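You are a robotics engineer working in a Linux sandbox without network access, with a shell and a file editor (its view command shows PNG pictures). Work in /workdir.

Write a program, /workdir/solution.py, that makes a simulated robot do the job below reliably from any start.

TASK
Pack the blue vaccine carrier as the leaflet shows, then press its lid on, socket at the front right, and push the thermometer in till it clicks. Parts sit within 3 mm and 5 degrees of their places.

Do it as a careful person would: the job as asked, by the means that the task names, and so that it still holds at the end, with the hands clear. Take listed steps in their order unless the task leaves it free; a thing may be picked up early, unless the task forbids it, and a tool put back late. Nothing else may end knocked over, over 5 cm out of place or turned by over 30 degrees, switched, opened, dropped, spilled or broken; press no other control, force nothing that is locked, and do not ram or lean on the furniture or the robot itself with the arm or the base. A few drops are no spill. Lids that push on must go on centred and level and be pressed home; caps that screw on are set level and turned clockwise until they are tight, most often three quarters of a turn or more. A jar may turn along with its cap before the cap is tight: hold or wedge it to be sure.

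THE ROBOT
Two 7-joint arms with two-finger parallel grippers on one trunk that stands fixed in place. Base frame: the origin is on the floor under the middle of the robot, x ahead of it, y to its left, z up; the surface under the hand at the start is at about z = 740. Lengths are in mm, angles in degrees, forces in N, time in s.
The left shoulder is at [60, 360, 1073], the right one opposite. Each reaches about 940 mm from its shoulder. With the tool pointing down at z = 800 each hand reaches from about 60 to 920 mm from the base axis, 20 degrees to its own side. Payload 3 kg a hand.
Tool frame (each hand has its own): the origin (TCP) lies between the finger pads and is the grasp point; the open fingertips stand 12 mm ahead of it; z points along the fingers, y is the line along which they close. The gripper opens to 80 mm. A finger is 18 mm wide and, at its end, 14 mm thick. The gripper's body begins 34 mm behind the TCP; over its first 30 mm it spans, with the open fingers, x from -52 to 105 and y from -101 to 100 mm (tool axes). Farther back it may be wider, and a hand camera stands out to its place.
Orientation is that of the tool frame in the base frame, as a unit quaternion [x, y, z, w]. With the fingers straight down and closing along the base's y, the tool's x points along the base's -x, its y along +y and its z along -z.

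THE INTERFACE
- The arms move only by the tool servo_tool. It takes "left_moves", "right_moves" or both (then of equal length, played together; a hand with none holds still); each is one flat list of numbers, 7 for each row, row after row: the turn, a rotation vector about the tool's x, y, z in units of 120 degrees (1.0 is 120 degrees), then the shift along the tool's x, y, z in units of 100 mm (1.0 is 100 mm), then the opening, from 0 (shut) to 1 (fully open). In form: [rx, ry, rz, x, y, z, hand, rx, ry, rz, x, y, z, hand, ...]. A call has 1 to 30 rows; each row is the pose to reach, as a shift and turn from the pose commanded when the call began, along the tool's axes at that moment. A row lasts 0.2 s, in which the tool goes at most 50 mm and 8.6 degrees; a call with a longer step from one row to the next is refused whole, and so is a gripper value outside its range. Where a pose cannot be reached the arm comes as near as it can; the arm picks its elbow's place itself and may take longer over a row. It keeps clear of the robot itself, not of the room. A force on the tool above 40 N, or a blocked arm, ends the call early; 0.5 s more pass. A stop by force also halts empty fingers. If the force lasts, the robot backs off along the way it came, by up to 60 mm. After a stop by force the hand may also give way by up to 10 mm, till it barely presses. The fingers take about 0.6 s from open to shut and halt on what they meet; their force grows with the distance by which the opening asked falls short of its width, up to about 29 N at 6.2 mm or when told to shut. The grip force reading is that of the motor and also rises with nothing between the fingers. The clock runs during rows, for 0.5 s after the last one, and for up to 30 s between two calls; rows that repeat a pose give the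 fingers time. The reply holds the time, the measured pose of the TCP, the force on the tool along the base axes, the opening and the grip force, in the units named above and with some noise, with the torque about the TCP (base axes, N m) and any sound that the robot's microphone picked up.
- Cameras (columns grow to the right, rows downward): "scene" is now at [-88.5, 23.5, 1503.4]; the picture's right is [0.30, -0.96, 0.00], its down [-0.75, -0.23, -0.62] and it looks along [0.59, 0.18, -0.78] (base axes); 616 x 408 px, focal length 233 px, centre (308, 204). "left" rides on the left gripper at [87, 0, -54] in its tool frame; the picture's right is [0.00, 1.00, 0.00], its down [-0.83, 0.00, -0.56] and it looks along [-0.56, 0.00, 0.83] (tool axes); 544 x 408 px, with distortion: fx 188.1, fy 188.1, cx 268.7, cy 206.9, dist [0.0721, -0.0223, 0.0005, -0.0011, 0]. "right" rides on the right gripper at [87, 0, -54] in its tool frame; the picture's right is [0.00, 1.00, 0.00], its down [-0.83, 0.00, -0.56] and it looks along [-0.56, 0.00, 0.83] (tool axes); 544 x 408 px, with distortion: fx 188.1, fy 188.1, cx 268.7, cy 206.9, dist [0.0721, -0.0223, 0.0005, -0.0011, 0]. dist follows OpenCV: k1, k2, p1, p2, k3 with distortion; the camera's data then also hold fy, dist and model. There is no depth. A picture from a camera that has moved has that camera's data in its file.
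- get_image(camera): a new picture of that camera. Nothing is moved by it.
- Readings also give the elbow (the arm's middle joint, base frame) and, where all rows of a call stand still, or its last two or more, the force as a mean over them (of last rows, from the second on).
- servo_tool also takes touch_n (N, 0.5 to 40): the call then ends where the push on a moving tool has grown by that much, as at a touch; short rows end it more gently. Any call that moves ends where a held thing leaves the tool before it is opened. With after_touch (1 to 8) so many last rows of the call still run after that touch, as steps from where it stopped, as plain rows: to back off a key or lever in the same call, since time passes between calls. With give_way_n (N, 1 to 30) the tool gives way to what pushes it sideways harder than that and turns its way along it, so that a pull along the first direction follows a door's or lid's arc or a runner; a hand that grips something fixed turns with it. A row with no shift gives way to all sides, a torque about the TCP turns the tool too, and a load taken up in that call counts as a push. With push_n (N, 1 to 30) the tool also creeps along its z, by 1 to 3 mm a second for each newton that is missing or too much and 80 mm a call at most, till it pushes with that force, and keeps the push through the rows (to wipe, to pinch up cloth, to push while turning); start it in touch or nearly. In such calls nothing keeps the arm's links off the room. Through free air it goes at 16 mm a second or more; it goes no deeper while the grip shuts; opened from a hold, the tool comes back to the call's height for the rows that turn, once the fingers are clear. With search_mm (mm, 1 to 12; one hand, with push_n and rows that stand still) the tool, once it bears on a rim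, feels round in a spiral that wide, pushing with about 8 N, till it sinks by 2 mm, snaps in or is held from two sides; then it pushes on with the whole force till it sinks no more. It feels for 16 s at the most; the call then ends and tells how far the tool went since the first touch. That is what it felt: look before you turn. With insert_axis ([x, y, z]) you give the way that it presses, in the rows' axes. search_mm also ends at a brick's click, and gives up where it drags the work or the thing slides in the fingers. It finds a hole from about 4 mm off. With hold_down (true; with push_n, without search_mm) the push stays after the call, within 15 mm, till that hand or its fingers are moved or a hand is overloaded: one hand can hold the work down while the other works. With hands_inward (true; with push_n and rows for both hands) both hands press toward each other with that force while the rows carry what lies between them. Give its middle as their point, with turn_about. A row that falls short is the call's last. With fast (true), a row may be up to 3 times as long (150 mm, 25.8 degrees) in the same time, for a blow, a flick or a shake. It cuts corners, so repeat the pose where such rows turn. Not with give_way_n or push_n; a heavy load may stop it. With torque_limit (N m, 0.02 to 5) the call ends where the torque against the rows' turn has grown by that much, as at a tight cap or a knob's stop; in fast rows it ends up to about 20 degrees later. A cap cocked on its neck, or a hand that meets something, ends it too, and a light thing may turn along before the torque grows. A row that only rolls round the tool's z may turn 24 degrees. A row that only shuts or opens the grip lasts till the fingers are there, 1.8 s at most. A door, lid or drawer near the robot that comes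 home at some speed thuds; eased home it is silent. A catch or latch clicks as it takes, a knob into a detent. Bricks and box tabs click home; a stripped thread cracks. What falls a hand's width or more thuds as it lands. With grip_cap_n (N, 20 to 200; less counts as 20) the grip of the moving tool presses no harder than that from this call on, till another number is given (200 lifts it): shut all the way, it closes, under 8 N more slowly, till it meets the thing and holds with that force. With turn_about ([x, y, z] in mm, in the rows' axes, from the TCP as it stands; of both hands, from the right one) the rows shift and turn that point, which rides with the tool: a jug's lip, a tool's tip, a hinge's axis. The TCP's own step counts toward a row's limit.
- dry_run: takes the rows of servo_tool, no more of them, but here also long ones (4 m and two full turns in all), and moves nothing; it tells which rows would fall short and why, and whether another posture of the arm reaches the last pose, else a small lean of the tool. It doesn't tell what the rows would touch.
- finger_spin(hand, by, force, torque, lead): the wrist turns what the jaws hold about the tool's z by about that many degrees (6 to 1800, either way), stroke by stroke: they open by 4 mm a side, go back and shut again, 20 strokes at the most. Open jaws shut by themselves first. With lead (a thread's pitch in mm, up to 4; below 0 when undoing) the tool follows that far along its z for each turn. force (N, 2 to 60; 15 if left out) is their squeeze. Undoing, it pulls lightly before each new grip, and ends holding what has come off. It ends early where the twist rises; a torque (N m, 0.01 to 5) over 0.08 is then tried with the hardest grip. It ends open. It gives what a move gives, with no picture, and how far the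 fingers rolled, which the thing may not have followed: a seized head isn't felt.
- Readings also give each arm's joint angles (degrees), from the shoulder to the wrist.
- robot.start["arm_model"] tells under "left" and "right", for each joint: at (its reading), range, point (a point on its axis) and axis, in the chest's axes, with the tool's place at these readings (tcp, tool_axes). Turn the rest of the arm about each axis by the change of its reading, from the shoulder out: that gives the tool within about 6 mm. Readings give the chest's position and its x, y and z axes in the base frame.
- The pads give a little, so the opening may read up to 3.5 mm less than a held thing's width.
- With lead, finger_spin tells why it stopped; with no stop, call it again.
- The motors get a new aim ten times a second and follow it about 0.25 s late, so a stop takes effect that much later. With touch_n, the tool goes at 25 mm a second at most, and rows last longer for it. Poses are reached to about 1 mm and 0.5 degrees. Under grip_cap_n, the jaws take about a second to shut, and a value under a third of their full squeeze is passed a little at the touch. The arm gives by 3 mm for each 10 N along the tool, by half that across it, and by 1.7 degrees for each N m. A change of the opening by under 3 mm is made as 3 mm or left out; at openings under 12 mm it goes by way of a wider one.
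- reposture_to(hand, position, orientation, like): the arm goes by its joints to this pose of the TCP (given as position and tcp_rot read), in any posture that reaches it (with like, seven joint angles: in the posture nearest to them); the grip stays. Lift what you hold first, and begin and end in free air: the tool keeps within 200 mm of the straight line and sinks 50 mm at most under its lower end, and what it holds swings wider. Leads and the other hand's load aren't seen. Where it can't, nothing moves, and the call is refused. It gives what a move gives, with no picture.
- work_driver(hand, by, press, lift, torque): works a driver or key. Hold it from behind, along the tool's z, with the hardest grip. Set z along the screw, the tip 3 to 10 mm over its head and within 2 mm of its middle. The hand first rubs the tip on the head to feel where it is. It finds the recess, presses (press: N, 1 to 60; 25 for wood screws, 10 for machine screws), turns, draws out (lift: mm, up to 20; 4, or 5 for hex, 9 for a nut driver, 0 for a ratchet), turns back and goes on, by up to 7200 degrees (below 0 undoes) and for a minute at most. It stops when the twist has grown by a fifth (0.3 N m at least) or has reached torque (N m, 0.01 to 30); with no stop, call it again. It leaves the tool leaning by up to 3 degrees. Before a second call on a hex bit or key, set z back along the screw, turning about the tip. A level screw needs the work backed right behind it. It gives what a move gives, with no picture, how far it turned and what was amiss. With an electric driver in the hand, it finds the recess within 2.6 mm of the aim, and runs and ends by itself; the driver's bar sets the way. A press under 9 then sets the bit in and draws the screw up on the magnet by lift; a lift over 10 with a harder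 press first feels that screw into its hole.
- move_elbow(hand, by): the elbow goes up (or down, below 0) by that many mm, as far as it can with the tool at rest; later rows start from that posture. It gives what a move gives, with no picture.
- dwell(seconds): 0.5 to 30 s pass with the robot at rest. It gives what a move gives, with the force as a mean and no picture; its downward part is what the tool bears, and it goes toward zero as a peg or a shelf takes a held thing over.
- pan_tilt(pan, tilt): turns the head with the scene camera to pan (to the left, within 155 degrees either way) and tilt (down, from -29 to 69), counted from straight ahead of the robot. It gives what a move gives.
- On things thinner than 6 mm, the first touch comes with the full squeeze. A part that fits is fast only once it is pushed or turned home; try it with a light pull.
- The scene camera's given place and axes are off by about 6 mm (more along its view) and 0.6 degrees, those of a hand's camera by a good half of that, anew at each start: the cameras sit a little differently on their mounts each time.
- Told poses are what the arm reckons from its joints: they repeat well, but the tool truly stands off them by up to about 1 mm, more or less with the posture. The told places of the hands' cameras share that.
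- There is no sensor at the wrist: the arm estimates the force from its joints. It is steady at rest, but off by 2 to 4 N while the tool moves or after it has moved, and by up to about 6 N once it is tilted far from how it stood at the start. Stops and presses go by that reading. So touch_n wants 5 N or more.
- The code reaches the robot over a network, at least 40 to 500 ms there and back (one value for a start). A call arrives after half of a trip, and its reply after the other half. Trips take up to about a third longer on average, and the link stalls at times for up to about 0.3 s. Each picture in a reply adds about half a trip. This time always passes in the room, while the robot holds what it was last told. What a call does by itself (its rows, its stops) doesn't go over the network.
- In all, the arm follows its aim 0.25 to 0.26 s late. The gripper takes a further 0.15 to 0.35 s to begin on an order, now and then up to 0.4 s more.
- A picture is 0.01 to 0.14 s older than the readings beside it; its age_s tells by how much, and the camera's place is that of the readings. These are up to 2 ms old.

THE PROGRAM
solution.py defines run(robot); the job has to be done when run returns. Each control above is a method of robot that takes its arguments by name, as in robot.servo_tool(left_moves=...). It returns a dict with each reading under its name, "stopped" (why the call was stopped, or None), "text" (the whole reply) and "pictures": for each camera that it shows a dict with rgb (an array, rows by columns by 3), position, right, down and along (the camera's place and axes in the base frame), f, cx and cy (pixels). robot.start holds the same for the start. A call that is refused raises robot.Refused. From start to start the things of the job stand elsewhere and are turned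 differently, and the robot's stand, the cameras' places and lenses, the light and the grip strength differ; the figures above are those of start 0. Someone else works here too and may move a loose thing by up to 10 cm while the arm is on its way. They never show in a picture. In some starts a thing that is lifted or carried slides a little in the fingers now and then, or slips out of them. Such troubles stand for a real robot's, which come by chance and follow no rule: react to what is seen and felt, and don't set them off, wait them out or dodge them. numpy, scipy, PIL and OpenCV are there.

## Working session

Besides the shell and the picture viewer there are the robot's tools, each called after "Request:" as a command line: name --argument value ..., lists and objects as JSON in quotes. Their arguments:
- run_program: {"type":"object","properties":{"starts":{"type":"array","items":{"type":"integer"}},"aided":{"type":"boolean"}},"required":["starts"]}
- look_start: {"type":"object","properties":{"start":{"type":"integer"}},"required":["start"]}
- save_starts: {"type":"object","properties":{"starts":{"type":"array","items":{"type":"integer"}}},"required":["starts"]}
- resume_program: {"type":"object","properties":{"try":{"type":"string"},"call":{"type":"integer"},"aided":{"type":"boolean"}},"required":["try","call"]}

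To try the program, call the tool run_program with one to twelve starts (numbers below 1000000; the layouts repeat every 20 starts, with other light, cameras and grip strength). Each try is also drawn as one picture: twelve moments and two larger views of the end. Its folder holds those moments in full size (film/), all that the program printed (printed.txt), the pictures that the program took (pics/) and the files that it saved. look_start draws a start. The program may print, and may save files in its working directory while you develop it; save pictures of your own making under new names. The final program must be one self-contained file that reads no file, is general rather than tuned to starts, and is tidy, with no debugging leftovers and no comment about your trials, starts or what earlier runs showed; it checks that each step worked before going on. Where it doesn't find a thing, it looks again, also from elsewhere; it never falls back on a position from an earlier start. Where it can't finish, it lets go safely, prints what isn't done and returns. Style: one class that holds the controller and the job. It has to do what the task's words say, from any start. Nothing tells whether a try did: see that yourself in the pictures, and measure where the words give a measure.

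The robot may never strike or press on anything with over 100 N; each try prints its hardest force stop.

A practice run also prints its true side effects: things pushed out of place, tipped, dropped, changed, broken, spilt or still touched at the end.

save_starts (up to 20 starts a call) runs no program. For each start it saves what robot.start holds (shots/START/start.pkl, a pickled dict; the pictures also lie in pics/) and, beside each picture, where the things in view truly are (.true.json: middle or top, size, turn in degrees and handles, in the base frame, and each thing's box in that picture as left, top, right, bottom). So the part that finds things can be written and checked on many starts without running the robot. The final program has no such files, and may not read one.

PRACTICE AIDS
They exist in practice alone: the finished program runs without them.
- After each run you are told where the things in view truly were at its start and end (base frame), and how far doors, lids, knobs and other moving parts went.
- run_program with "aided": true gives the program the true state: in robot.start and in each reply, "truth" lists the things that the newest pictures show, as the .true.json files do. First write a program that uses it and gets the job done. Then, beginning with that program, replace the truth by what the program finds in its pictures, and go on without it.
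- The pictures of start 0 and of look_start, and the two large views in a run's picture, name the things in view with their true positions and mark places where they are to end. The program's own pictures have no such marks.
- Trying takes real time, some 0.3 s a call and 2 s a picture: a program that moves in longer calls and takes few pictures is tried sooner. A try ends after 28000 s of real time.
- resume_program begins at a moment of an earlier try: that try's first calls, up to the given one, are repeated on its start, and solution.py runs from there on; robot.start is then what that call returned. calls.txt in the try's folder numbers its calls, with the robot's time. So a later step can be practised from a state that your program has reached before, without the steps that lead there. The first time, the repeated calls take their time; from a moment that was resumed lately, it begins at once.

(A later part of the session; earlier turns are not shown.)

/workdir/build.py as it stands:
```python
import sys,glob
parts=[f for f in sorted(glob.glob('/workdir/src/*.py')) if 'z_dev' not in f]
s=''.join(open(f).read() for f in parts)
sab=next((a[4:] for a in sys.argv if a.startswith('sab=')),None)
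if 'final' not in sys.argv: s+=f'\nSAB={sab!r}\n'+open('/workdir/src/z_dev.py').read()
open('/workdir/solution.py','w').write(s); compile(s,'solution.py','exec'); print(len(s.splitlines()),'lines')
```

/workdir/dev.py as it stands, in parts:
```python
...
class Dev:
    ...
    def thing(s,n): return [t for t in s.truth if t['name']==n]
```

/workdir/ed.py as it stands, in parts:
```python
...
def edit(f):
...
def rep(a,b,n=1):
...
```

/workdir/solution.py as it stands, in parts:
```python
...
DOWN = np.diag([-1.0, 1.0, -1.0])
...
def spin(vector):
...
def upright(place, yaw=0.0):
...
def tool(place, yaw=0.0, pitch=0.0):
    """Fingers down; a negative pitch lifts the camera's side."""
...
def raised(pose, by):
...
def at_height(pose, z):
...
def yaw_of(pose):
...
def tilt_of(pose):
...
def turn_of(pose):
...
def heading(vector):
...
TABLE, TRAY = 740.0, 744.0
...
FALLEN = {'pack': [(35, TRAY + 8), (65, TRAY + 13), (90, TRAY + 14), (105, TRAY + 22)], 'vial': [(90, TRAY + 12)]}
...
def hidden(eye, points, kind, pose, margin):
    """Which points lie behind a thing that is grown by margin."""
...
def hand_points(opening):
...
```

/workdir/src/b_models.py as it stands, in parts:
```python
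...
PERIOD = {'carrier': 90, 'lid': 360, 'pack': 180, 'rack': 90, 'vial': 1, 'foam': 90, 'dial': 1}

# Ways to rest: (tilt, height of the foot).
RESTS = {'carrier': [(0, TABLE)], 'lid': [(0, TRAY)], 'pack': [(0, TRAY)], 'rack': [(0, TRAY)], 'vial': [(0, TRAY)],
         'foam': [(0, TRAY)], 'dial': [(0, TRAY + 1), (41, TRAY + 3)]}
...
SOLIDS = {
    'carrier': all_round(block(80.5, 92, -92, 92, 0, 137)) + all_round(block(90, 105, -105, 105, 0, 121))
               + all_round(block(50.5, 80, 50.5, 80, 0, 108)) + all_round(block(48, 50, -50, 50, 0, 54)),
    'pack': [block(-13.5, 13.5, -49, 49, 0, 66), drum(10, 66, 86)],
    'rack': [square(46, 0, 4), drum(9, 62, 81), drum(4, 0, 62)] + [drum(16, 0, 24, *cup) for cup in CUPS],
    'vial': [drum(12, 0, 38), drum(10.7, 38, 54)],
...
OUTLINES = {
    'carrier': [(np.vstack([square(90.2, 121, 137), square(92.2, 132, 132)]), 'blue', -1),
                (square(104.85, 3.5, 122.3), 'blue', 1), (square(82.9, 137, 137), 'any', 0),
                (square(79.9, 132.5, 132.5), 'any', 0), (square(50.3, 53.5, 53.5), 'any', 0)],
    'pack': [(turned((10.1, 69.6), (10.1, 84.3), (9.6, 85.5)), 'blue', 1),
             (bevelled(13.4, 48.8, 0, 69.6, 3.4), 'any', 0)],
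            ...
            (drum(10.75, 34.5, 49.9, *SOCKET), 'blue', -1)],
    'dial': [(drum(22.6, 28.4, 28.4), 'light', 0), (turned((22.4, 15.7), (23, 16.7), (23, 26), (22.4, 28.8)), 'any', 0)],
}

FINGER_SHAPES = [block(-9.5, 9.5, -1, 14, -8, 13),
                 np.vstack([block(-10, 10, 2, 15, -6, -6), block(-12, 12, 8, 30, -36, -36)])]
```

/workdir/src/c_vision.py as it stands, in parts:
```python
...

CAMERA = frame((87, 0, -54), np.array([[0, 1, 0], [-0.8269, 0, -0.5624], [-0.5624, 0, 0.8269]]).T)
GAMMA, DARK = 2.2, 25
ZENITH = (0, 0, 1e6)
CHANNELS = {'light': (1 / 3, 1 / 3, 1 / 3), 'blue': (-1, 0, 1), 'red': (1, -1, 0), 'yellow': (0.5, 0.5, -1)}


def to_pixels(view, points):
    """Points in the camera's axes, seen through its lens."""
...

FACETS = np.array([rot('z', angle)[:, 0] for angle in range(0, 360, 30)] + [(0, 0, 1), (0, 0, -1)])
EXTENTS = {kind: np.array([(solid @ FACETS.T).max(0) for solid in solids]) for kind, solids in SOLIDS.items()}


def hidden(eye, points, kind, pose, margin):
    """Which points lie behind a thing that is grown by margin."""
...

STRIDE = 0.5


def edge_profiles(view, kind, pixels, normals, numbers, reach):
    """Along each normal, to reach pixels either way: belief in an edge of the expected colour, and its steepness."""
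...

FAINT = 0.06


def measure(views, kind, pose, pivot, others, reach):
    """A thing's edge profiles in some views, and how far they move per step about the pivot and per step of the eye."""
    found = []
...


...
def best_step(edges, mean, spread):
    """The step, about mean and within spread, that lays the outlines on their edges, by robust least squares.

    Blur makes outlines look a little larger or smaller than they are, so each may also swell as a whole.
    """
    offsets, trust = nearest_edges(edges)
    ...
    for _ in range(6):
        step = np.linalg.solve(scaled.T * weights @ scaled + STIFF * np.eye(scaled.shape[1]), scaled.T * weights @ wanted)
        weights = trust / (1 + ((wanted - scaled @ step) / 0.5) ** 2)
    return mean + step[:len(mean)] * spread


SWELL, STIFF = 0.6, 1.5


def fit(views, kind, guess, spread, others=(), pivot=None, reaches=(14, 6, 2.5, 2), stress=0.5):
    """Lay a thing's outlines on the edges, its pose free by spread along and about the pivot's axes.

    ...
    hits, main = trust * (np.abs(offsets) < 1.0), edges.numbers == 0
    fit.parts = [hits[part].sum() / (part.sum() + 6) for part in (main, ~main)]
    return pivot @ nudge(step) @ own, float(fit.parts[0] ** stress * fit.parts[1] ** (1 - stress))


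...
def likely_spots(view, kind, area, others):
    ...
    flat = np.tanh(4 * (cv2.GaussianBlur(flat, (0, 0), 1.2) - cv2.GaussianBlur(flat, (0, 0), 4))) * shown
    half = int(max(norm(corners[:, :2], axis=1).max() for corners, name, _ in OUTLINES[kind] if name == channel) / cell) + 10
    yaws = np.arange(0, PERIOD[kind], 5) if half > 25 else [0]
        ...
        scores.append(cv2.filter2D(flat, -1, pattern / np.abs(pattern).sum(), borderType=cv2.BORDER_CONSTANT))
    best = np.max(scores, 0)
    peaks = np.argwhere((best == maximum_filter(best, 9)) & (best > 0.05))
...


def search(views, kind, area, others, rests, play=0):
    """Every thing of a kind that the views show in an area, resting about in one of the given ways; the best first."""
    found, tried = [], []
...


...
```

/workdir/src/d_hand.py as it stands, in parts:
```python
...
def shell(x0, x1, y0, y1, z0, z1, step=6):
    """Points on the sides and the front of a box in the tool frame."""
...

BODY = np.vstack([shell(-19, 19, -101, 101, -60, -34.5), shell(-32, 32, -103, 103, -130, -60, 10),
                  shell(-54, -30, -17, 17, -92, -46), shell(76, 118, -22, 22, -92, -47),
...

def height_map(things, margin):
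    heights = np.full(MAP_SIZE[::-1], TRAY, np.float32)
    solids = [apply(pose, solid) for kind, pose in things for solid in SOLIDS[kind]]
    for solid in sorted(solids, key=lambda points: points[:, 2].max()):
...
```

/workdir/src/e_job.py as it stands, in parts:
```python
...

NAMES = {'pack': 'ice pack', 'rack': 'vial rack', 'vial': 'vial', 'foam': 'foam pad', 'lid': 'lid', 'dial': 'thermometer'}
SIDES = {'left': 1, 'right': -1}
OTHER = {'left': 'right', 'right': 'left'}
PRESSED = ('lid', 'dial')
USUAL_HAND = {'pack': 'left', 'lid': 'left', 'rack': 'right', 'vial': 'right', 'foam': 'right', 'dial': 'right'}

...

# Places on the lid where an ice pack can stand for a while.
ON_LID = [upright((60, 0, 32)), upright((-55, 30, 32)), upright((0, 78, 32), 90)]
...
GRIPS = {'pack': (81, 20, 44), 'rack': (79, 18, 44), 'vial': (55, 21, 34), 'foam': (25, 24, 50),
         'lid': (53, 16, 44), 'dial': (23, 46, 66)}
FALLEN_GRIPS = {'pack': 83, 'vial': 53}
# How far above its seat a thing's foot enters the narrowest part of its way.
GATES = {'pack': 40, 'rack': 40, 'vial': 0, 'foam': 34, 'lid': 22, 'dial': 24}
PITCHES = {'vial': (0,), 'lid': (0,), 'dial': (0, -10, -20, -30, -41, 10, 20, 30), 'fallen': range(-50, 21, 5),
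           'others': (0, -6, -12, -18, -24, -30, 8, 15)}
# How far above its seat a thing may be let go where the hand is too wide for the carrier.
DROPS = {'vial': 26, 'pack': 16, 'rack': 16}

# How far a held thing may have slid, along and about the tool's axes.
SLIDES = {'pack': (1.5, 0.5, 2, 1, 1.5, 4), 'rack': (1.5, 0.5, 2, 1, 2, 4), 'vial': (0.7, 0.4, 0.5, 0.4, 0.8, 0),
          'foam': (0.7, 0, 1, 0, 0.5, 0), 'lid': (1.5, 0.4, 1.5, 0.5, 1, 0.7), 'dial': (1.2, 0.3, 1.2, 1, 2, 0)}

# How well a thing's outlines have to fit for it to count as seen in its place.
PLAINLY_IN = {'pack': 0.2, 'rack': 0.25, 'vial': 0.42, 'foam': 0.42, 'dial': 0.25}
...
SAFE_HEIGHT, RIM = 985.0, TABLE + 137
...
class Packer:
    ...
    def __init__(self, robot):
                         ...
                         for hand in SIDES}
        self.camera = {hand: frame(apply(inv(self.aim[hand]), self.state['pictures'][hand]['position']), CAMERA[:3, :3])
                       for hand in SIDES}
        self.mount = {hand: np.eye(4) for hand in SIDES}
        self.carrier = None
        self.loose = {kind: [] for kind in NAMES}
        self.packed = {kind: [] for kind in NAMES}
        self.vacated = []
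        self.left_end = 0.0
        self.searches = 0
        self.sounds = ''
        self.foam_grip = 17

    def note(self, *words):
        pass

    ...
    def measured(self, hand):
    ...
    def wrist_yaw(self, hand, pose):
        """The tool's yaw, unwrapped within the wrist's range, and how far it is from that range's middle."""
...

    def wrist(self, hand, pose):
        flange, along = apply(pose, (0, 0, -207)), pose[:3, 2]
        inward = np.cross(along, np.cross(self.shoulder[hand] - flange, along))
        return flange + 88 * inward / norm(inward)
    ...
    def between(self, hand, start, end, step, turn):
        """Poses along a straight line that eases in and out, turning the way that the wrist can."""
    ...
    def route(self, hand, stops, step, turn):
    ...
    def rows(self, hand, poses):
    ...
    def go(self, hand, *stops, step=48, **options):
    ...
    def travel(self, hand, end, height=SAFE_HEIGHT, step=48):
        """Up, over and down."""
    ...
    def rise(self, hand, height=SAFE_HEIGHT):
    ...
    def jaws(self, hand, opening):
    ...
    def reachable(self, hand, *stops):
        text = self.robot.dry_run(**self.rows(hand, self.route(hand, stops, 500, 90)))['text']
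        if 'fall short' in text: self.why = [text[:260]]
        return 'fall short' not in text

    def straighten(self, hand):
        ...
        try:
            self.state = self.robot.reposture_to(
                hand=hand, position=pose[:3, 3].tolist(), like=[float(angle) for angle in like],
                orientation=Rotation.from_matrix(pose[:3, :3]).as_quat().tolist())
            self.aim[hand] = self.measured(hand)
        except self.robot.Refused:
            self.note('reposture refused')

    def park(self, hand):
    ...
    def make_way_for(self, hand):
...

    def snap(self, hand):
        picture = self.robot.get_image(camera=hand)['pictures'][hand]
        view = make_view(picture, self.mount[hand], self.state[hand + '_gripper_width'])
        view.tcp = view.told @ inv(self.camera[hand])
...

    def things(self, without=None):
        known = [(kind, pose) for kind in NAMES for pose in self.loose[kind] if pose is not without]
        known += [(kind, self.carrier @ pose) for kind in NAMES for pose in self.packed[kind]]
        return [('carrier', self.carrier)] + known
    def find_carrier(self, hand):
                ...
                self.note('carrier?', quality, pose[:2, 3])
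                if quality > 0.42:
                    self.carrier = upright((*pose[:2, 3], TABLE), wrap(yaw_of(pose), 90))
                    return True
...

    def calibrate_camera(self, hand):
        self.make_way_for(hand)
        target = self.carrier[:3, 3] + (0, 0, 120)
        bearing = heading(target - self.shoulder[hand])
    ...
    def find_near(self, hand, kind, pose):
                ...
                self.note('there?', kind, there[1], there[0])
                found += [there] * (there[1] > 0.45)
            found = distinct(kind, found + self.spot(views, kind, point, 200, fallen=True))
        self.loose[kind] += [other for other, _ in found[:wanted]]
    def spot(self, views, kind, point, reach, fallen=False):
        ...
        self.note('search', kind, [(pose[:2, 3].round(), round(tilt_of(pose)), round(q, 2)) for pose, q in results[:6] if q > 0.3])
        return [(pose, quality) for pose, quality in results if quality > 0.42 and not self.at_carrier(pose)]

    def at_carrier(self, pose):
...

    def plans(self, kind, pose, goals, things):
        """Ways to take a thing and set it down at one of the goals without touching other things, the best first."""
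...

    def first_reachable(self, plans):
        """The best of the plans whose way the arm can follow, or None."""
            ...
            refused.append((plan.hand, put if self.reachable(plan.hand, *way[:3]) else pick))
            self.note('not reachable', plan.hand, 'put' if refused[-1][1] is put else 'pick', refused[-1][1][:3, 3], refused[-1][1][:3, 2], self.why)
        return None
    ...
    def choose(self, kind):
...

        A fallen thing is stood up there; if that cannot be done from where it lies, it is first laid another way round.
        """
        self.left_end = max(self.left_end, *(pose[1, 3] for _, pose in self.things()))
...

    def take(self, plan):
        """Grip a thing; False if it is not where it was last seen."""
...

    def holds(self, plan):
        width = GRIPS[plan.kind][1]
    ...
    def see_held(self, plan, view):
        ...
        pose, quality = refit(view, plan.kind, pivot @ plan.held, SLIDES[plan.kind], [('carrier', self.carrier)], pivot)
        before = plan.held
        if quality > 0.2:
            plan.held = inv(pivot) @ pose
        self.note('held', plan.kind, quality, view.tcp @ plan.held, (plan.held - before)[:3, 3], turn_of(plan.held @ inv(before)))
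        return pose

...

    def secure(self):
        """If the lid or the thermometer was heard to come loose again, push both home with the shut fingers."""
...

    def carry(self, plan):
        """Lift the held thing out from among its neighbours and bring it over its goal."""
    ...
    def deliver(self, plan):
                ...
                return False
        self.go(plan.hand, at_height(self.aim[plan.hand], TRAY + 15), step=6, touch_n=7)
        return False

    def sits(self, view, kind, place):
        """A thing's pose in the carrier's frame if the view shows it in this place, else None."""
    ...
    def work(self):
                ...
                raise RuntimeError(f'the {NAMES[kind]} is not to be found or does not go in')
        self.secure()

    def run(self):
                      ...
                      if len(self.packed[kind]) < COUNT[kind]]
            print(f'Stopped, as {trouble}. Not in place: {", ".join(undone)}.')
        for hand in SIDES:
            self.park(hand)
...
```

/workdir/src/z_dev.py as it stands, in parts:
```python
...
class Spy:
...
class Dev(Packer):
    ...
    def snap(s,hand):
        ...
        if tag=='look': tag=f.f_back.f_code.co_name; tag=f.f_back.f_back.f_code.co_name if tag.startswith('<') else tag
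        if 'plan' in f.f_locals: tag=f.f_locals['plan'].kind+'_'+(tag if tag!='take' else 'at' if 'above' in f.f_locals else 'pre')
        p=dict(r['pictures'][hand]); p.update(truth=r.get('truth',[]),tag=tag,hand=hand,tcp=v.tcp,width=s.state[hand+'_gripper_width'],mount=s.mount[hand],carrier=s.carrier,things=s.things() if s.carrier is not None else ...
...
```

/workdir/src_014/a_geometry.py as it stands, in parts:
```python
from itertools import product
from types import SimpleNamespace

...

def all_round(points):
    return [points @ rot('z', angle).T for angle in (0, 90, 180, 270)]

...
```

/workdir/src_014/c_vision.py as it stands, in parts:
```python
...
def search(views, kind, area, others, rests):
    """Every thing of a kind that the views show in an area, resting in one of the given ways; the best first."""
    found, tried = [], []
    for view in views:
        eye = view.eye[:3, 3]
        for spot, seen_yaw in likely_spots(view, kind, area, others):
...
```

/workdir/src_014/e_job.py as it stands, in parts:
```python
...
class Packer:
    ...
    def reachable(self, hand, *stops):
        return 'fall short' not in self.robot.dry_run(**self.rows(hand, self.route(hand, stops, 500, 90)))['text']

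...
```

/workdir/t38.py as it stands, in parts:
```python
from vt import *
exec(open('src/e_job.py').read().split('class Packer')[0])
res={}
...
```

Request:
run_program --starts '[42,41,43]' --aided true

```text
start 42: the program ran to its end; ended at 587 s after 201 calls; force stops 0; side effects: none; picture: runs/018_start42/film.png
truly, at the start (base frame, mm): insulated carrier middle [588.0, 132.0, 808.0], turned -89.0 degrees; ice pack middle [412.0, 539.0, 787.0], turned -77.0 degrees; ice pack middle [413.0, 387.0, 787.0], turned -94.0 degrees; ice pack middle [503.0, 333.0, 787.0], turned -4.0 degrees; ice pack middle [631.0, 325.0, 787.0], turned -4.0 degrees; vial rack middle [463.0, -55.0, 785.0], turned -90.0 degrees; vaccine vial middle [515.0, -190.0, 771.0], turned -149.0 degrees; vaccine vial middle [587.0, -223.0, 771.0], turned 46.0 degrees; vaccine vial middle [451.0, -189.0, 771.0], turned -7.0 degrees; vaccine vial middle [417.0, -139.0, 771.0], turned 179.0 degrees; foam pad middle [634.0, -78.0, 760.0], turned 89.0 degrees; carrier lid middle [586.0, 477.0, 776.0], turned -94.0 degrees; dial thermometer middle [643.0, -245.0, 760.0], turned -90.0 degrees; ice pack tray middle [538.0, 444.0, 746.0], turned -94.0 degrees; vial tray middle [558.0, -140.0, 750.0], turned -90.0 degrees
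truly, at the end (base frame, mm): insulated carrier middle [588.0, 132.0, 808.0], turned -89.0 degrees; ice pack middle [653.0, 132.0, 803.0], turned -89.0 degrees; ice pack middle [394.0, 387.0, 764.0], turned -94.0 degrees; ice pack middle [587.0, 197.0, 803.0], turned 1.0 degrees; ice pack middle [630.0, 306.0, 764.0], turned -4.0 degrees; vial rack middle [463.0, -55.0, 785.0], turned -90.0 degrees; vaccine vial middle [515.0, -190.0, 771.0], turned -149.0 degrees; vaccine vial middle [587.0, -223.0, 771.0], turned 46.0 degrees; vaccine vial middle [451.0, -189.0, 771.0], turned -7.0 degrees; vaccine vial middle [417.0, -139.0, 771.0], turned 179.0 degrees; foam pad middle [634.0, -78.0, 760.0], turned 89.0 degrees; carrier lid middle [586.0, 477.0, 776.0], turned -94.0 degrees; dial thermometer middle [643.0, -245.0, 760.0], turned -90.0 degrees; ice pack tray middle [538.0, 444.0, 746.0], turned -94.0 degrees
Stopped, as the ice pack is not to be found or does not go in. Not in place: 2 x ice pack, 1 x vial rack, 4 x vial, 1 x foam pad, 1 x lid, 1 x thermometer.
clock 585.0 pictures 62 cpu 320

start 41: the program ran to its end; ended at 509 s after 162 calls; force stops 0; side effects: none; picture: runs/018_start41/film.png
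truly, at the start (base frame, mm): insulated carrier middle [509.0, 146.0, 808.0], turned -92.0 degrees; ice pack middle [334.0, 521.0, 787.0], turned -95.0 degrees; ice pack middle [322.0, 381.0, 787.0], turned -95.0 degrees; ice pack middle [411.0, 326.0, 787.0], turned -5.0 degrees; ice pack middle [539.0, 315.0, 787.0], turned -5.0 degrees; vial rack middle [363.0, -55.0, 785.0], turned -90.0 degrees; vaccine vial middle [328.0, -170.0, 771.0], turned -166.0 degrees; vaccine vial middle [479.0, -239.0, 771.0], turned 62.0 degrees; vaccine vial middle [340.0, -225.0, 771.0], turned 58.0 degrees; vaccine vial middle [602.0, -237.0, 771.0], turned -54.0 degrees; foam pad middle [520.0, -90.0, 760.0], turned -90.0 degrees; carrier lid middle [497.0, 468.0, 776.0], turned -95.0 degrees; dial thermometer middle [543.0, -245.0, 760.0], turned -90.0 degrees; ice pack tray middle [449.0, 436.0, 746.0], turned -95.0 degrees; vial tray middle [458.0, -140.0, 750.0], turned -90.0 degrees; vaccine carrier leaflet middle [829.0, 253.0, 873.0], turned -71.0 degrees
truly, at the end (base frame, mm): insulated carrier middle [509.0, 146.0, 808.0], turned -92.0 degrees; ice pack middle [317.0, 522.0, 764.0], turned -95.0 degrees; ice pack middle [336.0, 381.0, 757.0], turned -94.0 degrees; ice pack middle [509.0, 81.0, 803.0], turned -1.0 degrees; ice pack middle [512.0, 211.0, 803.0], turned -2.0 degrees; vial rack middle [363.0, -55.0, 785.0], turned -90.0 degrees; vaccine vial middle [328.0, -170.0, 771.0], turned -166.0 degrees; vaccine vial middle [479.0, -239.0, 771.0], turned 62.0 degrees; vaccine vial middle [340.0, -225.0, 771.0], turned 58.0 degrees; vaccine vial middle [602.0, -237.0, 771.0], turned -54.0 degrees; foam pad middle [520.0, -90.0, 760.0], turned -90.0 degrees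; carrier lid middle [499.0, 468.0, 776.0], turned -94.0 degrees; dial thermometer middle [543.0, -245.0, 760.0], turned -90.0 degrees; ice pack tray middle [449.0, 436.0, 746.0], turned -95.0 degrees
Stopped, as the ice pack is not to be found or does not go in. Not in place: 2 x ice pack, 1 x vial rack, 4 x vial, 1 x foam pad, 1 x lid, 1 x thermometer.
clock 508.4 pictures 53 cpu 248

start 43: the program ran to its end; ended at 701 s after 253 calls; force stops 0; side effects: none; picture: runs/018_start43/film.png
truly, at the start (base frame, mm): insulated carrier middle [691.0, 187.0, 808.0], turned -87.0 degrees; ice pack middle [498.0, 590.0, 787.0], turned -92.0 degrees; ice pack middle [493.0, 450.0, 787.0], turned -92.0 degrees; ice pack middle [585.0, 399.0, 787.0], turned -2.0 degrees; ice pack middle [713.0, 394.0, 787.0], turned -2.0 degrees; vial rack middle [513.0, -5.0, 785.0], turned -90.0 degrees; vaccine vial middle [745.0, -174.0, 771.0], turned 180.0 degrees; vaccine vial middle [597.0, -181.0, 771.0], turned -86.0 degrees; vaccine vial middle [473.0, -75.0, 771.0], turned 2.0 degrees; vaccine vial middle [477.0, -216.0, 771.0], turned 110.0 degrees; foam pad middle [670.0, -40.0, 760.0], turned -90.0 degrees; carrier lid middle [663.0, 545.0, 776.0], turned -92.0 degrees; dial thermometer middle [693.0, -195.0, 760.0], turned -90.0 degrees; ice pack tray middle [617.0, 510.0, 746.0], turned -92.0 degrees; vial tray middle [608.0, -90.0, 750.0], turned -90.0 degrees
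truly, at the end (base frame, mm): insulated carrier middle [691.0, 187.0, 808.0], turned -87.0 degrees; ice pack middle [517.0, 590.0, 757.0], turned -92.0 degrees; ice pack middle [756.0, 191.0, 803.0], turned 93.0 degrees; ice pack middle [693.0, 123.0, 803.0], turned 3.0 degrees; vial rack middle [513.0, -5.0, 785.0], turned -90.0 degrees; vaccine vial middle [745.0, -174.0, 771.0], turned 180.0 degrees; vaccine vial middle [597.0, -181.0, 771.0], turned -86.0 degrees; vaccine vial middle [473.0, -75.0, 771.0], turned 2.0 degrees; vaccine vial middle [477.0, -216.0, 771.0], turned 110.0 degrees; foam pad middle [670.0, -40.0, 760.0], turned -90.0 degrees; carrier lid middle [665.0, 546.0, 776.0], turned -93.0 degrees; dial thermometer middle [693.0, -195.0, 760.0], turned -90.0 degrees; ice pack tray middle [617.0, 510.0, 746.0], turned -92.0 degrees
Stopped, as the ice pack is not to be found or does not go in. Not in place: 1 x ice pack, 1 x vial rack, 4 x vial, 1 x foam pad, 1 x lid, 1 x thermometer.
clock 701.1 pictures 77 cpu 342
```

```bash
cd /workdir && python3 build.py; for s in 42 41 43; do echo == $s; grep -E "TIPPED -?1|plan|EVENT|not taken|let go F" runs/018_start$s/log.txt | cut -c1-130 | head -24; done
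```

```text
1269 lines
== 42
[62] p13 plan pack left 0.19 0.5 True [412.3 387.4 744. ]
[84] p15 TIPPED -1
[84] p15 let go False TIPPED: the held thing left the tool
[138] p19 plan pack left 0.32 0.5 True [413.  539.5 744.6]
[179] p24 plan pack left 0.94 0.5 True [503.3 332.6 743.9]
[213] p28 plan pack left 0.94 0.5 True [630.8 323.9 743.6]
[230] p30 TIPPED 1
[230] p30 let go False TIPPED: the held thing left the tool
== 41
[69] p13 plan pack left 0.19 0.5 True [333.  521.6 744.1]
[92] p15 TIPPED -1
[92] p15 let go False TIPPED: the held thing left the tool
[148] p19 plan pack left 0.95 0.5 True [537.5 314.2 744. ]
[188] p23 plan pack left 0.95 0.5 True [409.8 325.6 743.9]
[226] p27 plan pack left 3.62 8.21 True [321.1 382.8 745.5]
[249] p29 TIPPED 1
[249] p29 let go False TIPPED: the held thing left the tool
== 43
[59] p13 plan pack left 0.21 0.5 True [498.1 591.4 744. ]
[77] p15 TIPPED 1
[77] p15 let go False TIPPED: the held thing left the tool
[94] p19 plan pack left 0.21 0.5 True [492.1 452.  744.1]
[164] p24 plan pack left 0.94 0.5 True [711.8 393.4 742.8]
[200] p28 plan pack left 0.93 0.5 True [583.5 399.1 742.7]
[216] p30 TIPPED -1
[216] p30 let go False TIPPED: the held thing left the tool
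[270] p34 plan pack left 5.4 0 False [583.6 369.6 754. ]
[313] p39 plan pack left 0.2 0.5 True [493.2 450.8 743.8]
```

```bash
cd /workdir && cp -r src src_018 && python3 - <<'E'
from ed import *
edit('src/a_geometry.py')
rep("from itertools import product\n",'''"""Packs the vaccine carrier: ice packs, rack, vials and foam pad, then the lid and the thermometer.

Things are found by laying their known outlines on the edges in the hand cameras' pictures. Each one is looked at
before the grip, in the fingers and in its place; one that was moved or has slipped is searched for and taken again.
"""
from contextlib import suppress
from itertools import product
''')
rep("def all_round(points):\n","def all_round(points):\n")
edit('src/b_models.py')
rep("""# Ways to rest: (tilt, height of the foot).
""","""# Ways to rest, as set out and after a fall: (tilt, height of the foot).
""")
rep("""    'dial': [(drum(22.6, 28.4, 28.4), 'light', 0), (turned((22.4, 15.7), (23, 16.7), (23, 26), (22.4, 28.8)), 'any', 0)],""",
"""    'dial': [(drum(22.6, 28.4, 28.4), 'light', 0),
             (turned((22.4, 15.7), (23, 16.7), (23, 26), (22.4, 28.8)), 'any', 0)],""")
rep("""FINGER_SHAPES = [block(-9.5, 9.5, -1, 14, -8, 13),
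                 np.vstack([block(-10, 10, 2, 15, -6, -6), block(-12, 12, 8, 30, -36, -36)])]
""","")
edit('src/c_vision.py')
rep("""CAMERA = frame((87, 0, -54), np.array([[0, 1, 0], [-0.8269, 0, -0.5624], [-0.5624, 0, 0.8269]]).T)
GAMMA, DARK = 2.2, 25
ZENITH = (0, 0, 1e6)
CHANNELS = {'light': (1 / 3, 1 / 3, 1 / 3), 'blue': (-1, 0, 1), 'red': (1, -1, 0), 'yellow': (0.5, 0.5, -1)}


""","")
rep("""FACETS = np.array([rot('z', angle)[:, 0] for angle in range(0, 360, 30)] + [(0, 0, 1), (0, 0, -1)])
EXTENTS = {kind: np.array([(solid @ FACETS.T).max(0) for solid in solids]) for kind, solids in SOLIDS.items()}


""","")
rep("STRIDE = 0.5\n\n\n","")
rep("FAINT = 0.06\n\n\n","")
rep("SWELL, STIFF = 0.6, 1.5\n\n\n","")
rep("""pictures

def make_view""","""pictures

CAMERA = frame((87, 0, -54), np.array([[0, 1, 0], [-0.8269, 0, -0.5624], [-0.5624, 0, 0.8269]]).T)
FINGER_SHAPES = [block(-9.5, 9.5, -1, 14, -8, 13),
                 np.vstack([block(-10, 10, 2, 15, -6, -6), block(-12, 12, 8, 30, -36, -36)])]
CHANNELS = {'light': (1 / 3, 1 / 3, 1 / 3), 'blue': (-1, 0, 1), 'red': (1, -1, 0), 'yellow': (0.5, 0.5, -1)}
GAMMA, DARK = 2.2, 25  # grey levels to light; the level under which grain rules
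STRIDE = 0.5           # pixels between the samples across an edge
FAINT = 0.06           # the contrast at which an edge is half believed
SWELL = 0.6            # pixels by which blur may grow or shrink an outline
STIFF = 1.5            # weight of the expected pose against the edges
CLEAR = 0.42           # the fit at which a thing counts as found

# Each solid as its extents along some directions, for tracing lines of sight.
FACETS = np.array([rot('z', angle)[:, 0] for angle in range(0, 360, 30)] + [(0, 0, 1), (0, 0, -1)])
EXTENTS = {kind: np.array([(solid @ FACETS.T).max(0) for solid in solids]) for kind, solids in SOLIDS.items()}
ZENITH = (0, 0, 1e6)


def make_view""")
rep('''"""A thing's edge profiles in some views, and how far they move per step about the pivot and per step of the eye."""''','''"""A thing's edge profiles in some views, and how far they move per step about the pivot and of the eye."""''')
rep('''    """The step, about mean and within spread, that lays the outlines on their edges, by robust least squares.

    Blur makes outlines look a little larger or smaller than they are, so each may also swell as a whole.
    """''','''    """The step, about mean and within spread, that lays the outlines on their edges, by robust least squares."""''')
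rep("""        step = np.linalg.solve(scaled.T * weights @ scaled + STIFF * np.eye(scaled.shape[1]), scaled.T * weights @ wanted)
""","""        weighted = scaled.T * weights
        step = np.linalg.solve(weighted @ scaled + STIFF * np.eye(len(weighted)), weighted @ wanted)
""")
rep("""    fit.parts = [hits[part].sum() / (part.sum() + 6) for part in (main, ~main)]
    return pivot @ nudge(step) @ own, float(fit.parts[0] ** stress * fit.parts[1] ** (1 - stress))""",
"""    first, rest = (hits[part].sum() / (part.sum() + 6) for part in (main, ~main))
    return pivot @ nudge(step) @ own, float(first ** stress * rest ** (1 - stress))""")
between("    half = int(max(norm(corners","    best = np.max(scores, 0)","""    shapes = [(corners, sign or 1) for corners, name, sign in OUTLINES[kind] if name == channel]
    half = int(max(norm(corners[:, :2], axis=1).max() for corners, _ in shapes) / cell) + 10
    yaws = np.arange(0, PERIOD[kind], 5) if half > 25 else [0]
    scores = []
    for yaw in yaws:
        pattern = np.zeros((2 * half + 1,) * 2, np.float32)
        for corners, sign in shapes:
            shape = np.round((corners @ rot('z', yaw).T)[:, :2] / cell + half).astype(np.int32)
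            pattern += cv2.fillConvexPoly(np.zeros_like(pattern), cv2.convexHull(shape), sign)
        pattern = cv2.GaussianBlur(pattern, (0, 0), 1.5) - cv2.GaussianBlur(pattern, (0, 0), 4)
        scores.append(cv2.filter2D(flat, -1, pattern / np.abs(pattern).sum(), borderType=cv2.BORDER_CONSTANT))
""")
rep('''"""Every thing of a kind that the views show in an area, resting about in one of the given ways; the best first."""''','''"""Every thing of a kind that the views show in an area, resting in one of the given ways; the best first.

    With play, its height and tilt may differ a little from those ways.
    """''')
edit('src/d_hand.py')
rep("""BODY = np.vstack([shell(-19""","""# The gripper with its camera and one finger, in the tool frame; the wrist's underside, about its middle.
BODY = np.vstack([shell(-19""")
rep("def height_map(things, margin):\n",'''def height_map(things, margin):
    """The height of the tops over the table, each grown by margin."""
''')
edit('src/e_job.py')
rep("""NAMES = {'pack': 'ice pack', 'rack': 'vial rack', 'vial': 'vial', 'foam': 'foam pad', 'lid': 'lid', 'dial': 'thermometer'}""",
"""# The things in the leaflet's order.
NAMES = {'pack': 'ice pack', 'rack': 'vial rack', 'vial': 'vial', 'foam': 'foam pad', 'lid': 'lid',
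         'dial': 'thermometer'}""")
between("FALLEN_GRIPS = ","# How far a held thing","""FALLEN_GRIPS = {'pack': 83, 'vial': 53}

# The leans with which the hand may take a thing.
PITCHES = {'vial': (0,), 'lid': (0,), 'dial': (0, -10, -20, -30, -41, 10, 20, 30), 'fallen': range(-50, 21, 5),
           'others': (0, -6, -12, -18, -24, -30, 8, 15)}

# How far above its seat a thing's foot enters the narrowest part of its way.
GATES = {'pack': 40, 'rack': 40, 'vial': 0, 'foam': 34, 'lid': 22, 'dial': 24}

# How far above its seat a thing may be let go, as the hand is too wide to enter the carrier.
DROPS = {'vial': 26, 'pack': 16, 'rack': 16}

""")
between("        self.camera = {hand:","    def note(","""        self.camera = {hand: frame(apply(inv(self.aim[hand]), self.state['pictures'][hand]['position']),
                                   CAMERA[:3, :3]) for hand in SIDES}
        self.mount = {hand: np.eye(4) for hand in SIDES}
        self.carrier = None
        self.loose = {kind: [] for kind in NAMES}   # poses in the base frame
        self.packed = {kind: [] for kind in NAMES}  # poses in the carrier's frame
        self.vacated = []                           # where things have stood
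        self.in_hand = None
        self.left_end = 0.0
        self.searches = 0
        self.sounds = ''
        self.foam_grip = 17

""")
rep("""        text = self.robot.dry_run(**self.rows(hand, self.route(hand, stops, 500, 90)))['text']
        if 'fall short' in text: self.why = [text[:260]]
        return 'fall short' not in text""","""        return 'fall short' not in self.robot.dry_run(**self.rows(hand, self.route(hand, stops, 500, 90)))['text']""")
rep(", refused[-1][1][:3, 2], self.why)",", refused[-1][1][:3, 2])")
rep("""        try:
            self.state = self.robot.reposture_to(""","""        with suppress(self.robot.Refused):
            self.state = self.robot.reposture_to(""")
rep("""        except self.robot.Refused:
            self.note('reposture refused')
""","")
rep("""    def wrist(self, hand, pose):
""","""    def wrist(self, hand, pose):
        \"\"\"About where the middle of the wrist is.\"\"\"
""")
rep("""    def snap(self, hand):
""","""    def snap(self, hand):
        \"\"\"A view from where the hand is; the aim is drawn toward the pose that the arm has reached.\"\"\"
""")
rep("""    def things(self, without=None):
""","""    def things(self, without=None):
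        \"\"\"Kinds and poses of all that is known, the carrier first.\"\"\"
""")
rep("if quality > 0.42:\n                    self.carrier","if quality > CLEAR:\n                    self.carrier")
rep("""    def calibrate_camera(self, hand):
""","""    def calibrate_camera(self, hand):
        \"\"\"Look at the carrier from five sides to learn how the hand's camera truly sits.\"\"\"
""")
rep("""                found += [there] * (there[1] > 0.45)
""","""                if there[1] > 0.45:
                    found.append(there)
""")
rep("if quality > 0.42 and not self.at_carrier(pose)]","if quality > CLEAR and not self.at_carrier(pose)]")
rep("""    def secure(self):""","""    def secure(self):""")
edit(None)
E
grep -n "0.42" src/e_job.py; awk 'length>120 && !/self.note/ {print FILENAME": "FNR": "length}' src/[a-e]*.py; cat ed.py
```

```text
39:PLAINLY_IN = {'pack': 0.2, 'rack': 0.25, 'vial': 0.42, 'foam': 0.42, 'dial': 0.25}
480:        if quality < 0.42 or norm((pose - plan.pose)[:3, 3]) > 10:
src/e_job.py: 478: 129
src/e_job.py: 486: 144
src/e_job.py: 490: 121
src/e_job.py: 491: 124
src/e_job.py: 603: 127
s=fn=None
def edit(f):
    global s,fn
    if fn: open(fn,'w').write(s)
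    fn=f; s=open(f).read() if f else None
def rep(a,b,n=1):
    global s
    assert s.count(a)==n,(s.count(a),a)
    s=s.replace(a,b)
def between(a,b,new):
    global s
    assert s.count(a)==1,(s.count(a),a)
    i=s.index(a); j=s.index(b,i+1); s=s[:i]+new+s[j:]
```

```bash
cd /workdir && python3 - <<'E'
from ed import *
edit('src/e_job.py')
rep("PRESSED = ('lid', 'dial')\n","")
rep("""# Places on the lid""","""# The things that click home, and the height of their tops.
PRESSED = {'lid': 64, 'dial': 29}

# Places on the lid""")
rep("""# The leans with which the hand may take a thing.
""","""# The yaws, from its own, and the leans with which the hand may take a thing.
YAWS = {'pack': (0, 180), 'lid': (90, 270), 'foam': (6, 96, 186, 276), 'others': range(0, 360, 15)}
""")
between("    def plans(","    def first_reachable(",'''    def grasps(self, kind, pose, things):
        """Hands and tool poses that take a thing without touching other things, with the strain on the arm."""
        height, _, opening = GRIPS[kind]
        heights, points = height_map(things, 5), hand_points(opening)
        middle, pitches = apply(pose, (0, 0, height)), PITCHES.get(kind, PITCHES['others'])
        yaws = yaw_of(pose) + np.array(YAWS.get(kind, YAWS['others']))
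        if tilt_of(pose) > 10:
            yaws = heading(pose[:3, 2]) + np.array([0, 180])
            if kind in FALLEN:
                middle, pitches = apply(raised(pose, 3), (0, 0, FALLEN_GRIPS[kind])), PITCHES['fallen']
        for hand, yaw, pitch in product(SIDES, yaws, pitches):
            pick = tool(middle, yaw, pitch) @ frame((0, 0, -3))
            strain = max(self.strain(hand, raised(pick, lift)) for lift in (0, 50, 130))
            if strain < np.inf and pick[:3, 2] @ pose[:3, 2] < 0.27 and self.room(heights, hand, pick, points) > 2:
                yield hand, pick, strain

    def plans(self, kind, pose, goals, things):
        """Ways to take a thing and set it down at one of the goals without touching other things, the best first."""
        heights, points = height_map(things, 2), hand_points(GRIPS[kind][1] + 10)
        plans, rated = [], {}
        for (hand, pick, strain), goal, turn in product(self.grasps(kind, pose, things), goals,
                                                        range(0, 360, max(PERIOD[kind], 15))):
            held = inv(pick) @ pose
            put = goal @ upright((0, 0, 0), turn) @ inv(held)
            key = (hand, *np.round(put[:3, 3]), *np.round(put[:3, 0], 2))
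            if put[2, 2] > -0.6:
                continue
            if key not in rated:
                effort = max(self.strain(hand, raised(put, lift)) for lift in (0, 130))
                drop = max(0, 1.5 - self.room(heights, hand, put, points)) if effort < np.inf else 0
                if kind == 'vial' and drop < np.inf:
                    eye, cup = raised(put @ CAMERA, drop)[:3, 3], apply(goal, [(0, 0, 25)])
                    effort += 5 * any(hidden(eye, cup, *thing, 4.0)[0] for thing in things)
                rated[key] = effort, drop
            effort, drop = rated[key]
            if effort == np.inf or drop > DROPS.get(kind, 0) * self.at_carrier(goal):
                continue
            first, second = self.wrist_yaw(hand, pick)[0], self.wrist_yaw(hand, put)[0]
            cost = (strain + effort + drop / 4 + tilt_of(put @ frame(axes=DOWN)) / 12 + abs(first - second) / 90
                    + (abs(first) + abs(second)) / 240 + 3 * (hand != USUAL_HAND[kind]))
            plans.append(SimpleNamespace(cost=cost, kind=kind, hand=hand, pose=pose, held=held, goal=put @ held,
                                         drop=drop, place=None))
        return sorted(plans, key=lambda plan: plan.cost)

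''')
rep("""        A fallen thing is stood up there; if that cannot be done from where it lies, it is first laid another way round.
""","""        A fallen thing is stood up there; if that cannot be done as it lies, it is first laid another way round.
""")
between("    def take(self, plan):","    def holds(",'''    def approach(self, plan):
        """Bring the open fingers round a thing, looking at it on the way; its pose, or None if it is not there."""
        hand, kind = plan.hand, plan.kind
        others, grasp = self.things(plan.pose), inv(plan.held)
        turns = PERIOD[kind] > 1 or tilt_of(plan.pose) > 10
        self.opening[hand] = 80
        if not self.travel(hand, raised(plan.pose @ grasp, 70)):
            return None
        above = self.snap(hand)
        pose, quality = fit([above], kind, plan.pose, (4, 4, 1, 0, 0, 3 * turns), others)
        self.note('above', kind, quality, pose)
        if quality < CLEAR or norm((pose - plan.pose)[:3, 3]) > 10:
            return None
        self.opening[hand] = GRIPS[kind][2]
        self.go(hand, raised(pose @ grasp, 25))
        self.go(hand, pose @ grasp, step=6, touch_n=8)
        close = self.snap(hand)
        pose, _ = fit([above, close], kind, pose, (2, 2, 2, 1, 1, 2 * turns), others, reaches=(3, 2.5, 2, 2))
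        level = min((TABLE, TRAY), key=lambda z: abs(z - pose[2, 3]))
        if kind != 'dial' and abs(level - pose[2, 3]) < 2.5 and tilt_of(pose) < 1.5:
            pose = upright((*pose[:2, 3], level), yaw_of(pose))
            pose, _ = fit([above, close], kind, pose, (2, 2, 0, 0, 0, 2 * turns), others, reaches=(3, 2, 2))
        stress = 0.5 if tilt_of(pose) < 60 else 0
        quality = fit([close], kind, pose, (1, 1, 1, 0, 0, 1), others, reaches=(2, 2), stress=stress)[1]
        miss = (pose @ grasp - close.tcp)[:3, 3]
        self.note('close', kind, quality, pose, miss)
        if quality < 0.2 or norm(miss) > 6:
            return None
        if norm(miss) > 1.5:
            self.go(hand, frame((pose @ grasp)[:3, 3], self.aim[hand][:3, :3]), step=3, touch_n=8)
        return pose

    def take(self, plan):
        """Grip a thing and reckon how the pads have centred it; False if it is not where it was last seen."""
        hand, kind = plan.hand, plan.kind
        height, width, _ = GRIPS[kind]
        pose = self.approach(plan)
        if pose is None:
            return False
        gripped = self.jaws(hand, self.foam_grip if kind == 'foam' else 0)
        self.note('gripped', gripped)
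        if not (0.3 if kind == 'foam' else 0.8) * width < gripped < width + 3:
            return False
        held = inv(self.measured(hand)) @ pose
        held = frame(axes=spin(np.degrees(np.cross(held[:3, 2], held[:3, 2] * (1, 0, 1))))) @ held
        held[1, 3] -= apply(held, (0, 0, height))[1]
        self.loose[kind] = [other for other in self.loose[kind] if other is not plan.pose]
        plan.pose, plan.held, self.in_hand = pose, held, plan
        return True

''')
rep("""        before = plan.held
        if quality > 0.2:
            plan.held = inv(pivot) @ pose
        self.note('held', plan.kind, quality, view.tcp @ plan.held, (plan.held - before)[:3, 3], turn_of(plan.held @ inv(before)))
""","""        self.note('held', plan.kind, quality, view.tcp @ inv(pivot) @ pose, (inv(pivot) @ pose - plan.held)[:3, 3], turn_of(inv(pivot) @ pose @ inv(plan.held)))
        if quality > 0.2:
            plan.held = inv(pivot) @ pose
""")
between("    def secure(self):","    def carry(",'''    def push_home(self, kind):
        """Push on the lid's handle or on the thermometer with the shut fingers."""
        top = apply(self.carrier @ self.packed[kind][0], (0, 0, PRESSED[kind] + 12))
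        hand, pose = min(((hand, tool(top, heading(top - self.shoulder[hand]))) for hand in SIDES),
                         key=lambda choice: self.strain(*choice))
        self.make_way_for(hand)
        self.opening[hand] = 0
        self.travel(hand, raised(pose, 20))
        self.go(hand, raised(pose, -3), step=4, touch_n=8)
        self.push(hand)
        self.note('secured', kind, self.measured(hand)[2, 3] - pose[2, 3], self.sounds)
        self.rise(hand)

    def latched(self):
        """Whether the lid and the thermometer were both heard to click, and not to come loose again."""
        return self.sounds.count('snap') - self.sounds.count('pop') >= len(PRESSED)

    def set_down(self, hand):
        """Lower what the hand holds onto whatever is below it."""
        self.go(hand, at_height(self.aim[hand], TRAY + 15), step=6, touch_n=7)

    def let_go(self, plan):
        self.jaws(plan.hand, GRIPS[plan.kind][1] + 10)
        self.in_hand = None
        self.rise(plan.hand, max(RIM + 30, self.aim[plan.hand][2, 3] + 50))

''')
rep("""        self.go(plan.hand, at_height(self.aim[plan.hand], TRAY + 15), step=6, touch_n=7)
        return False""","""        self.set_down(plan.hand)
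        return False""")
rep("""    def sits(self""","""    # ------------------------------------------------------------ the steps and their checks

    def sits(self""")
rep("""        self.secure()
""","""        for kind in 2 * list(PRESSED):
            if not self.latched():
                self.push_home(kind)
        if not self.latched():
            raise RuntimeError('the lid or the thermometer does not stay latched')
""")
rep("""            print(f'Stopped, as {trouble}. Not in place: {", ".join(undone)}.')
""","""            print(f'Stopped, as {trouble}. Not in place: {", ".join(undone) or "nothing else"}.')
        if self.in_hand:
            self.set_down(self.in_hand.hand)
            self.let_go(self.in_hand)
""")
edit('src/z_dev.py')
rep("tag=f.f_locals['plan'].kind+'_'+(tag if tag!='take' else","tag=f.f_locals['plan'].kind+'_'+(tag if tag!='approach' else")
edit('build.py')
rep("if 'final' not in sys.argv: s+=","""if 'final' in sys.argv:
    s=s.replace("    def note(self, *words):\\n        pass\\n\\n","")
    s=''.join(l for l in s.splitlines(True) if not l.lstrip().startswith('self.note('))
    assert 'note' not in s
else: s+=""")
edit(None)
E
python3 plan_test.py 1 3 19; python3 build.py final; awk 'length>120' solution.py; python3 -m pyflakes solution.py 2>&1 | head; python3 build.py
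```

```text
1 pL0.2 pL0.9 pL0.9 pL3.6/t18/d8 rR0.7/d2 vR5.4 vR5.4 vR6.2 vR8.3 fR0.1 lL0.8 dR0.0
3 pL0.2 pL0.2 pL0.9 pL0.9 rL3.7/d2 vL8.4 vL8.4 vL9.9 vR10.7>relay vL10.7 fL3.1 lL0.8 dR0.9/t10
19 pL1.0 pL2.4/t12/d5 pL6.5 pL10.1/t30/d15 rR0.7/d2 vR5.4 vR5.5 vR6.1 vR13.4 fR0.1 lL0.8 dR0.1
1223 lines
python3.13: No module named pyflakes
1311 lines
```

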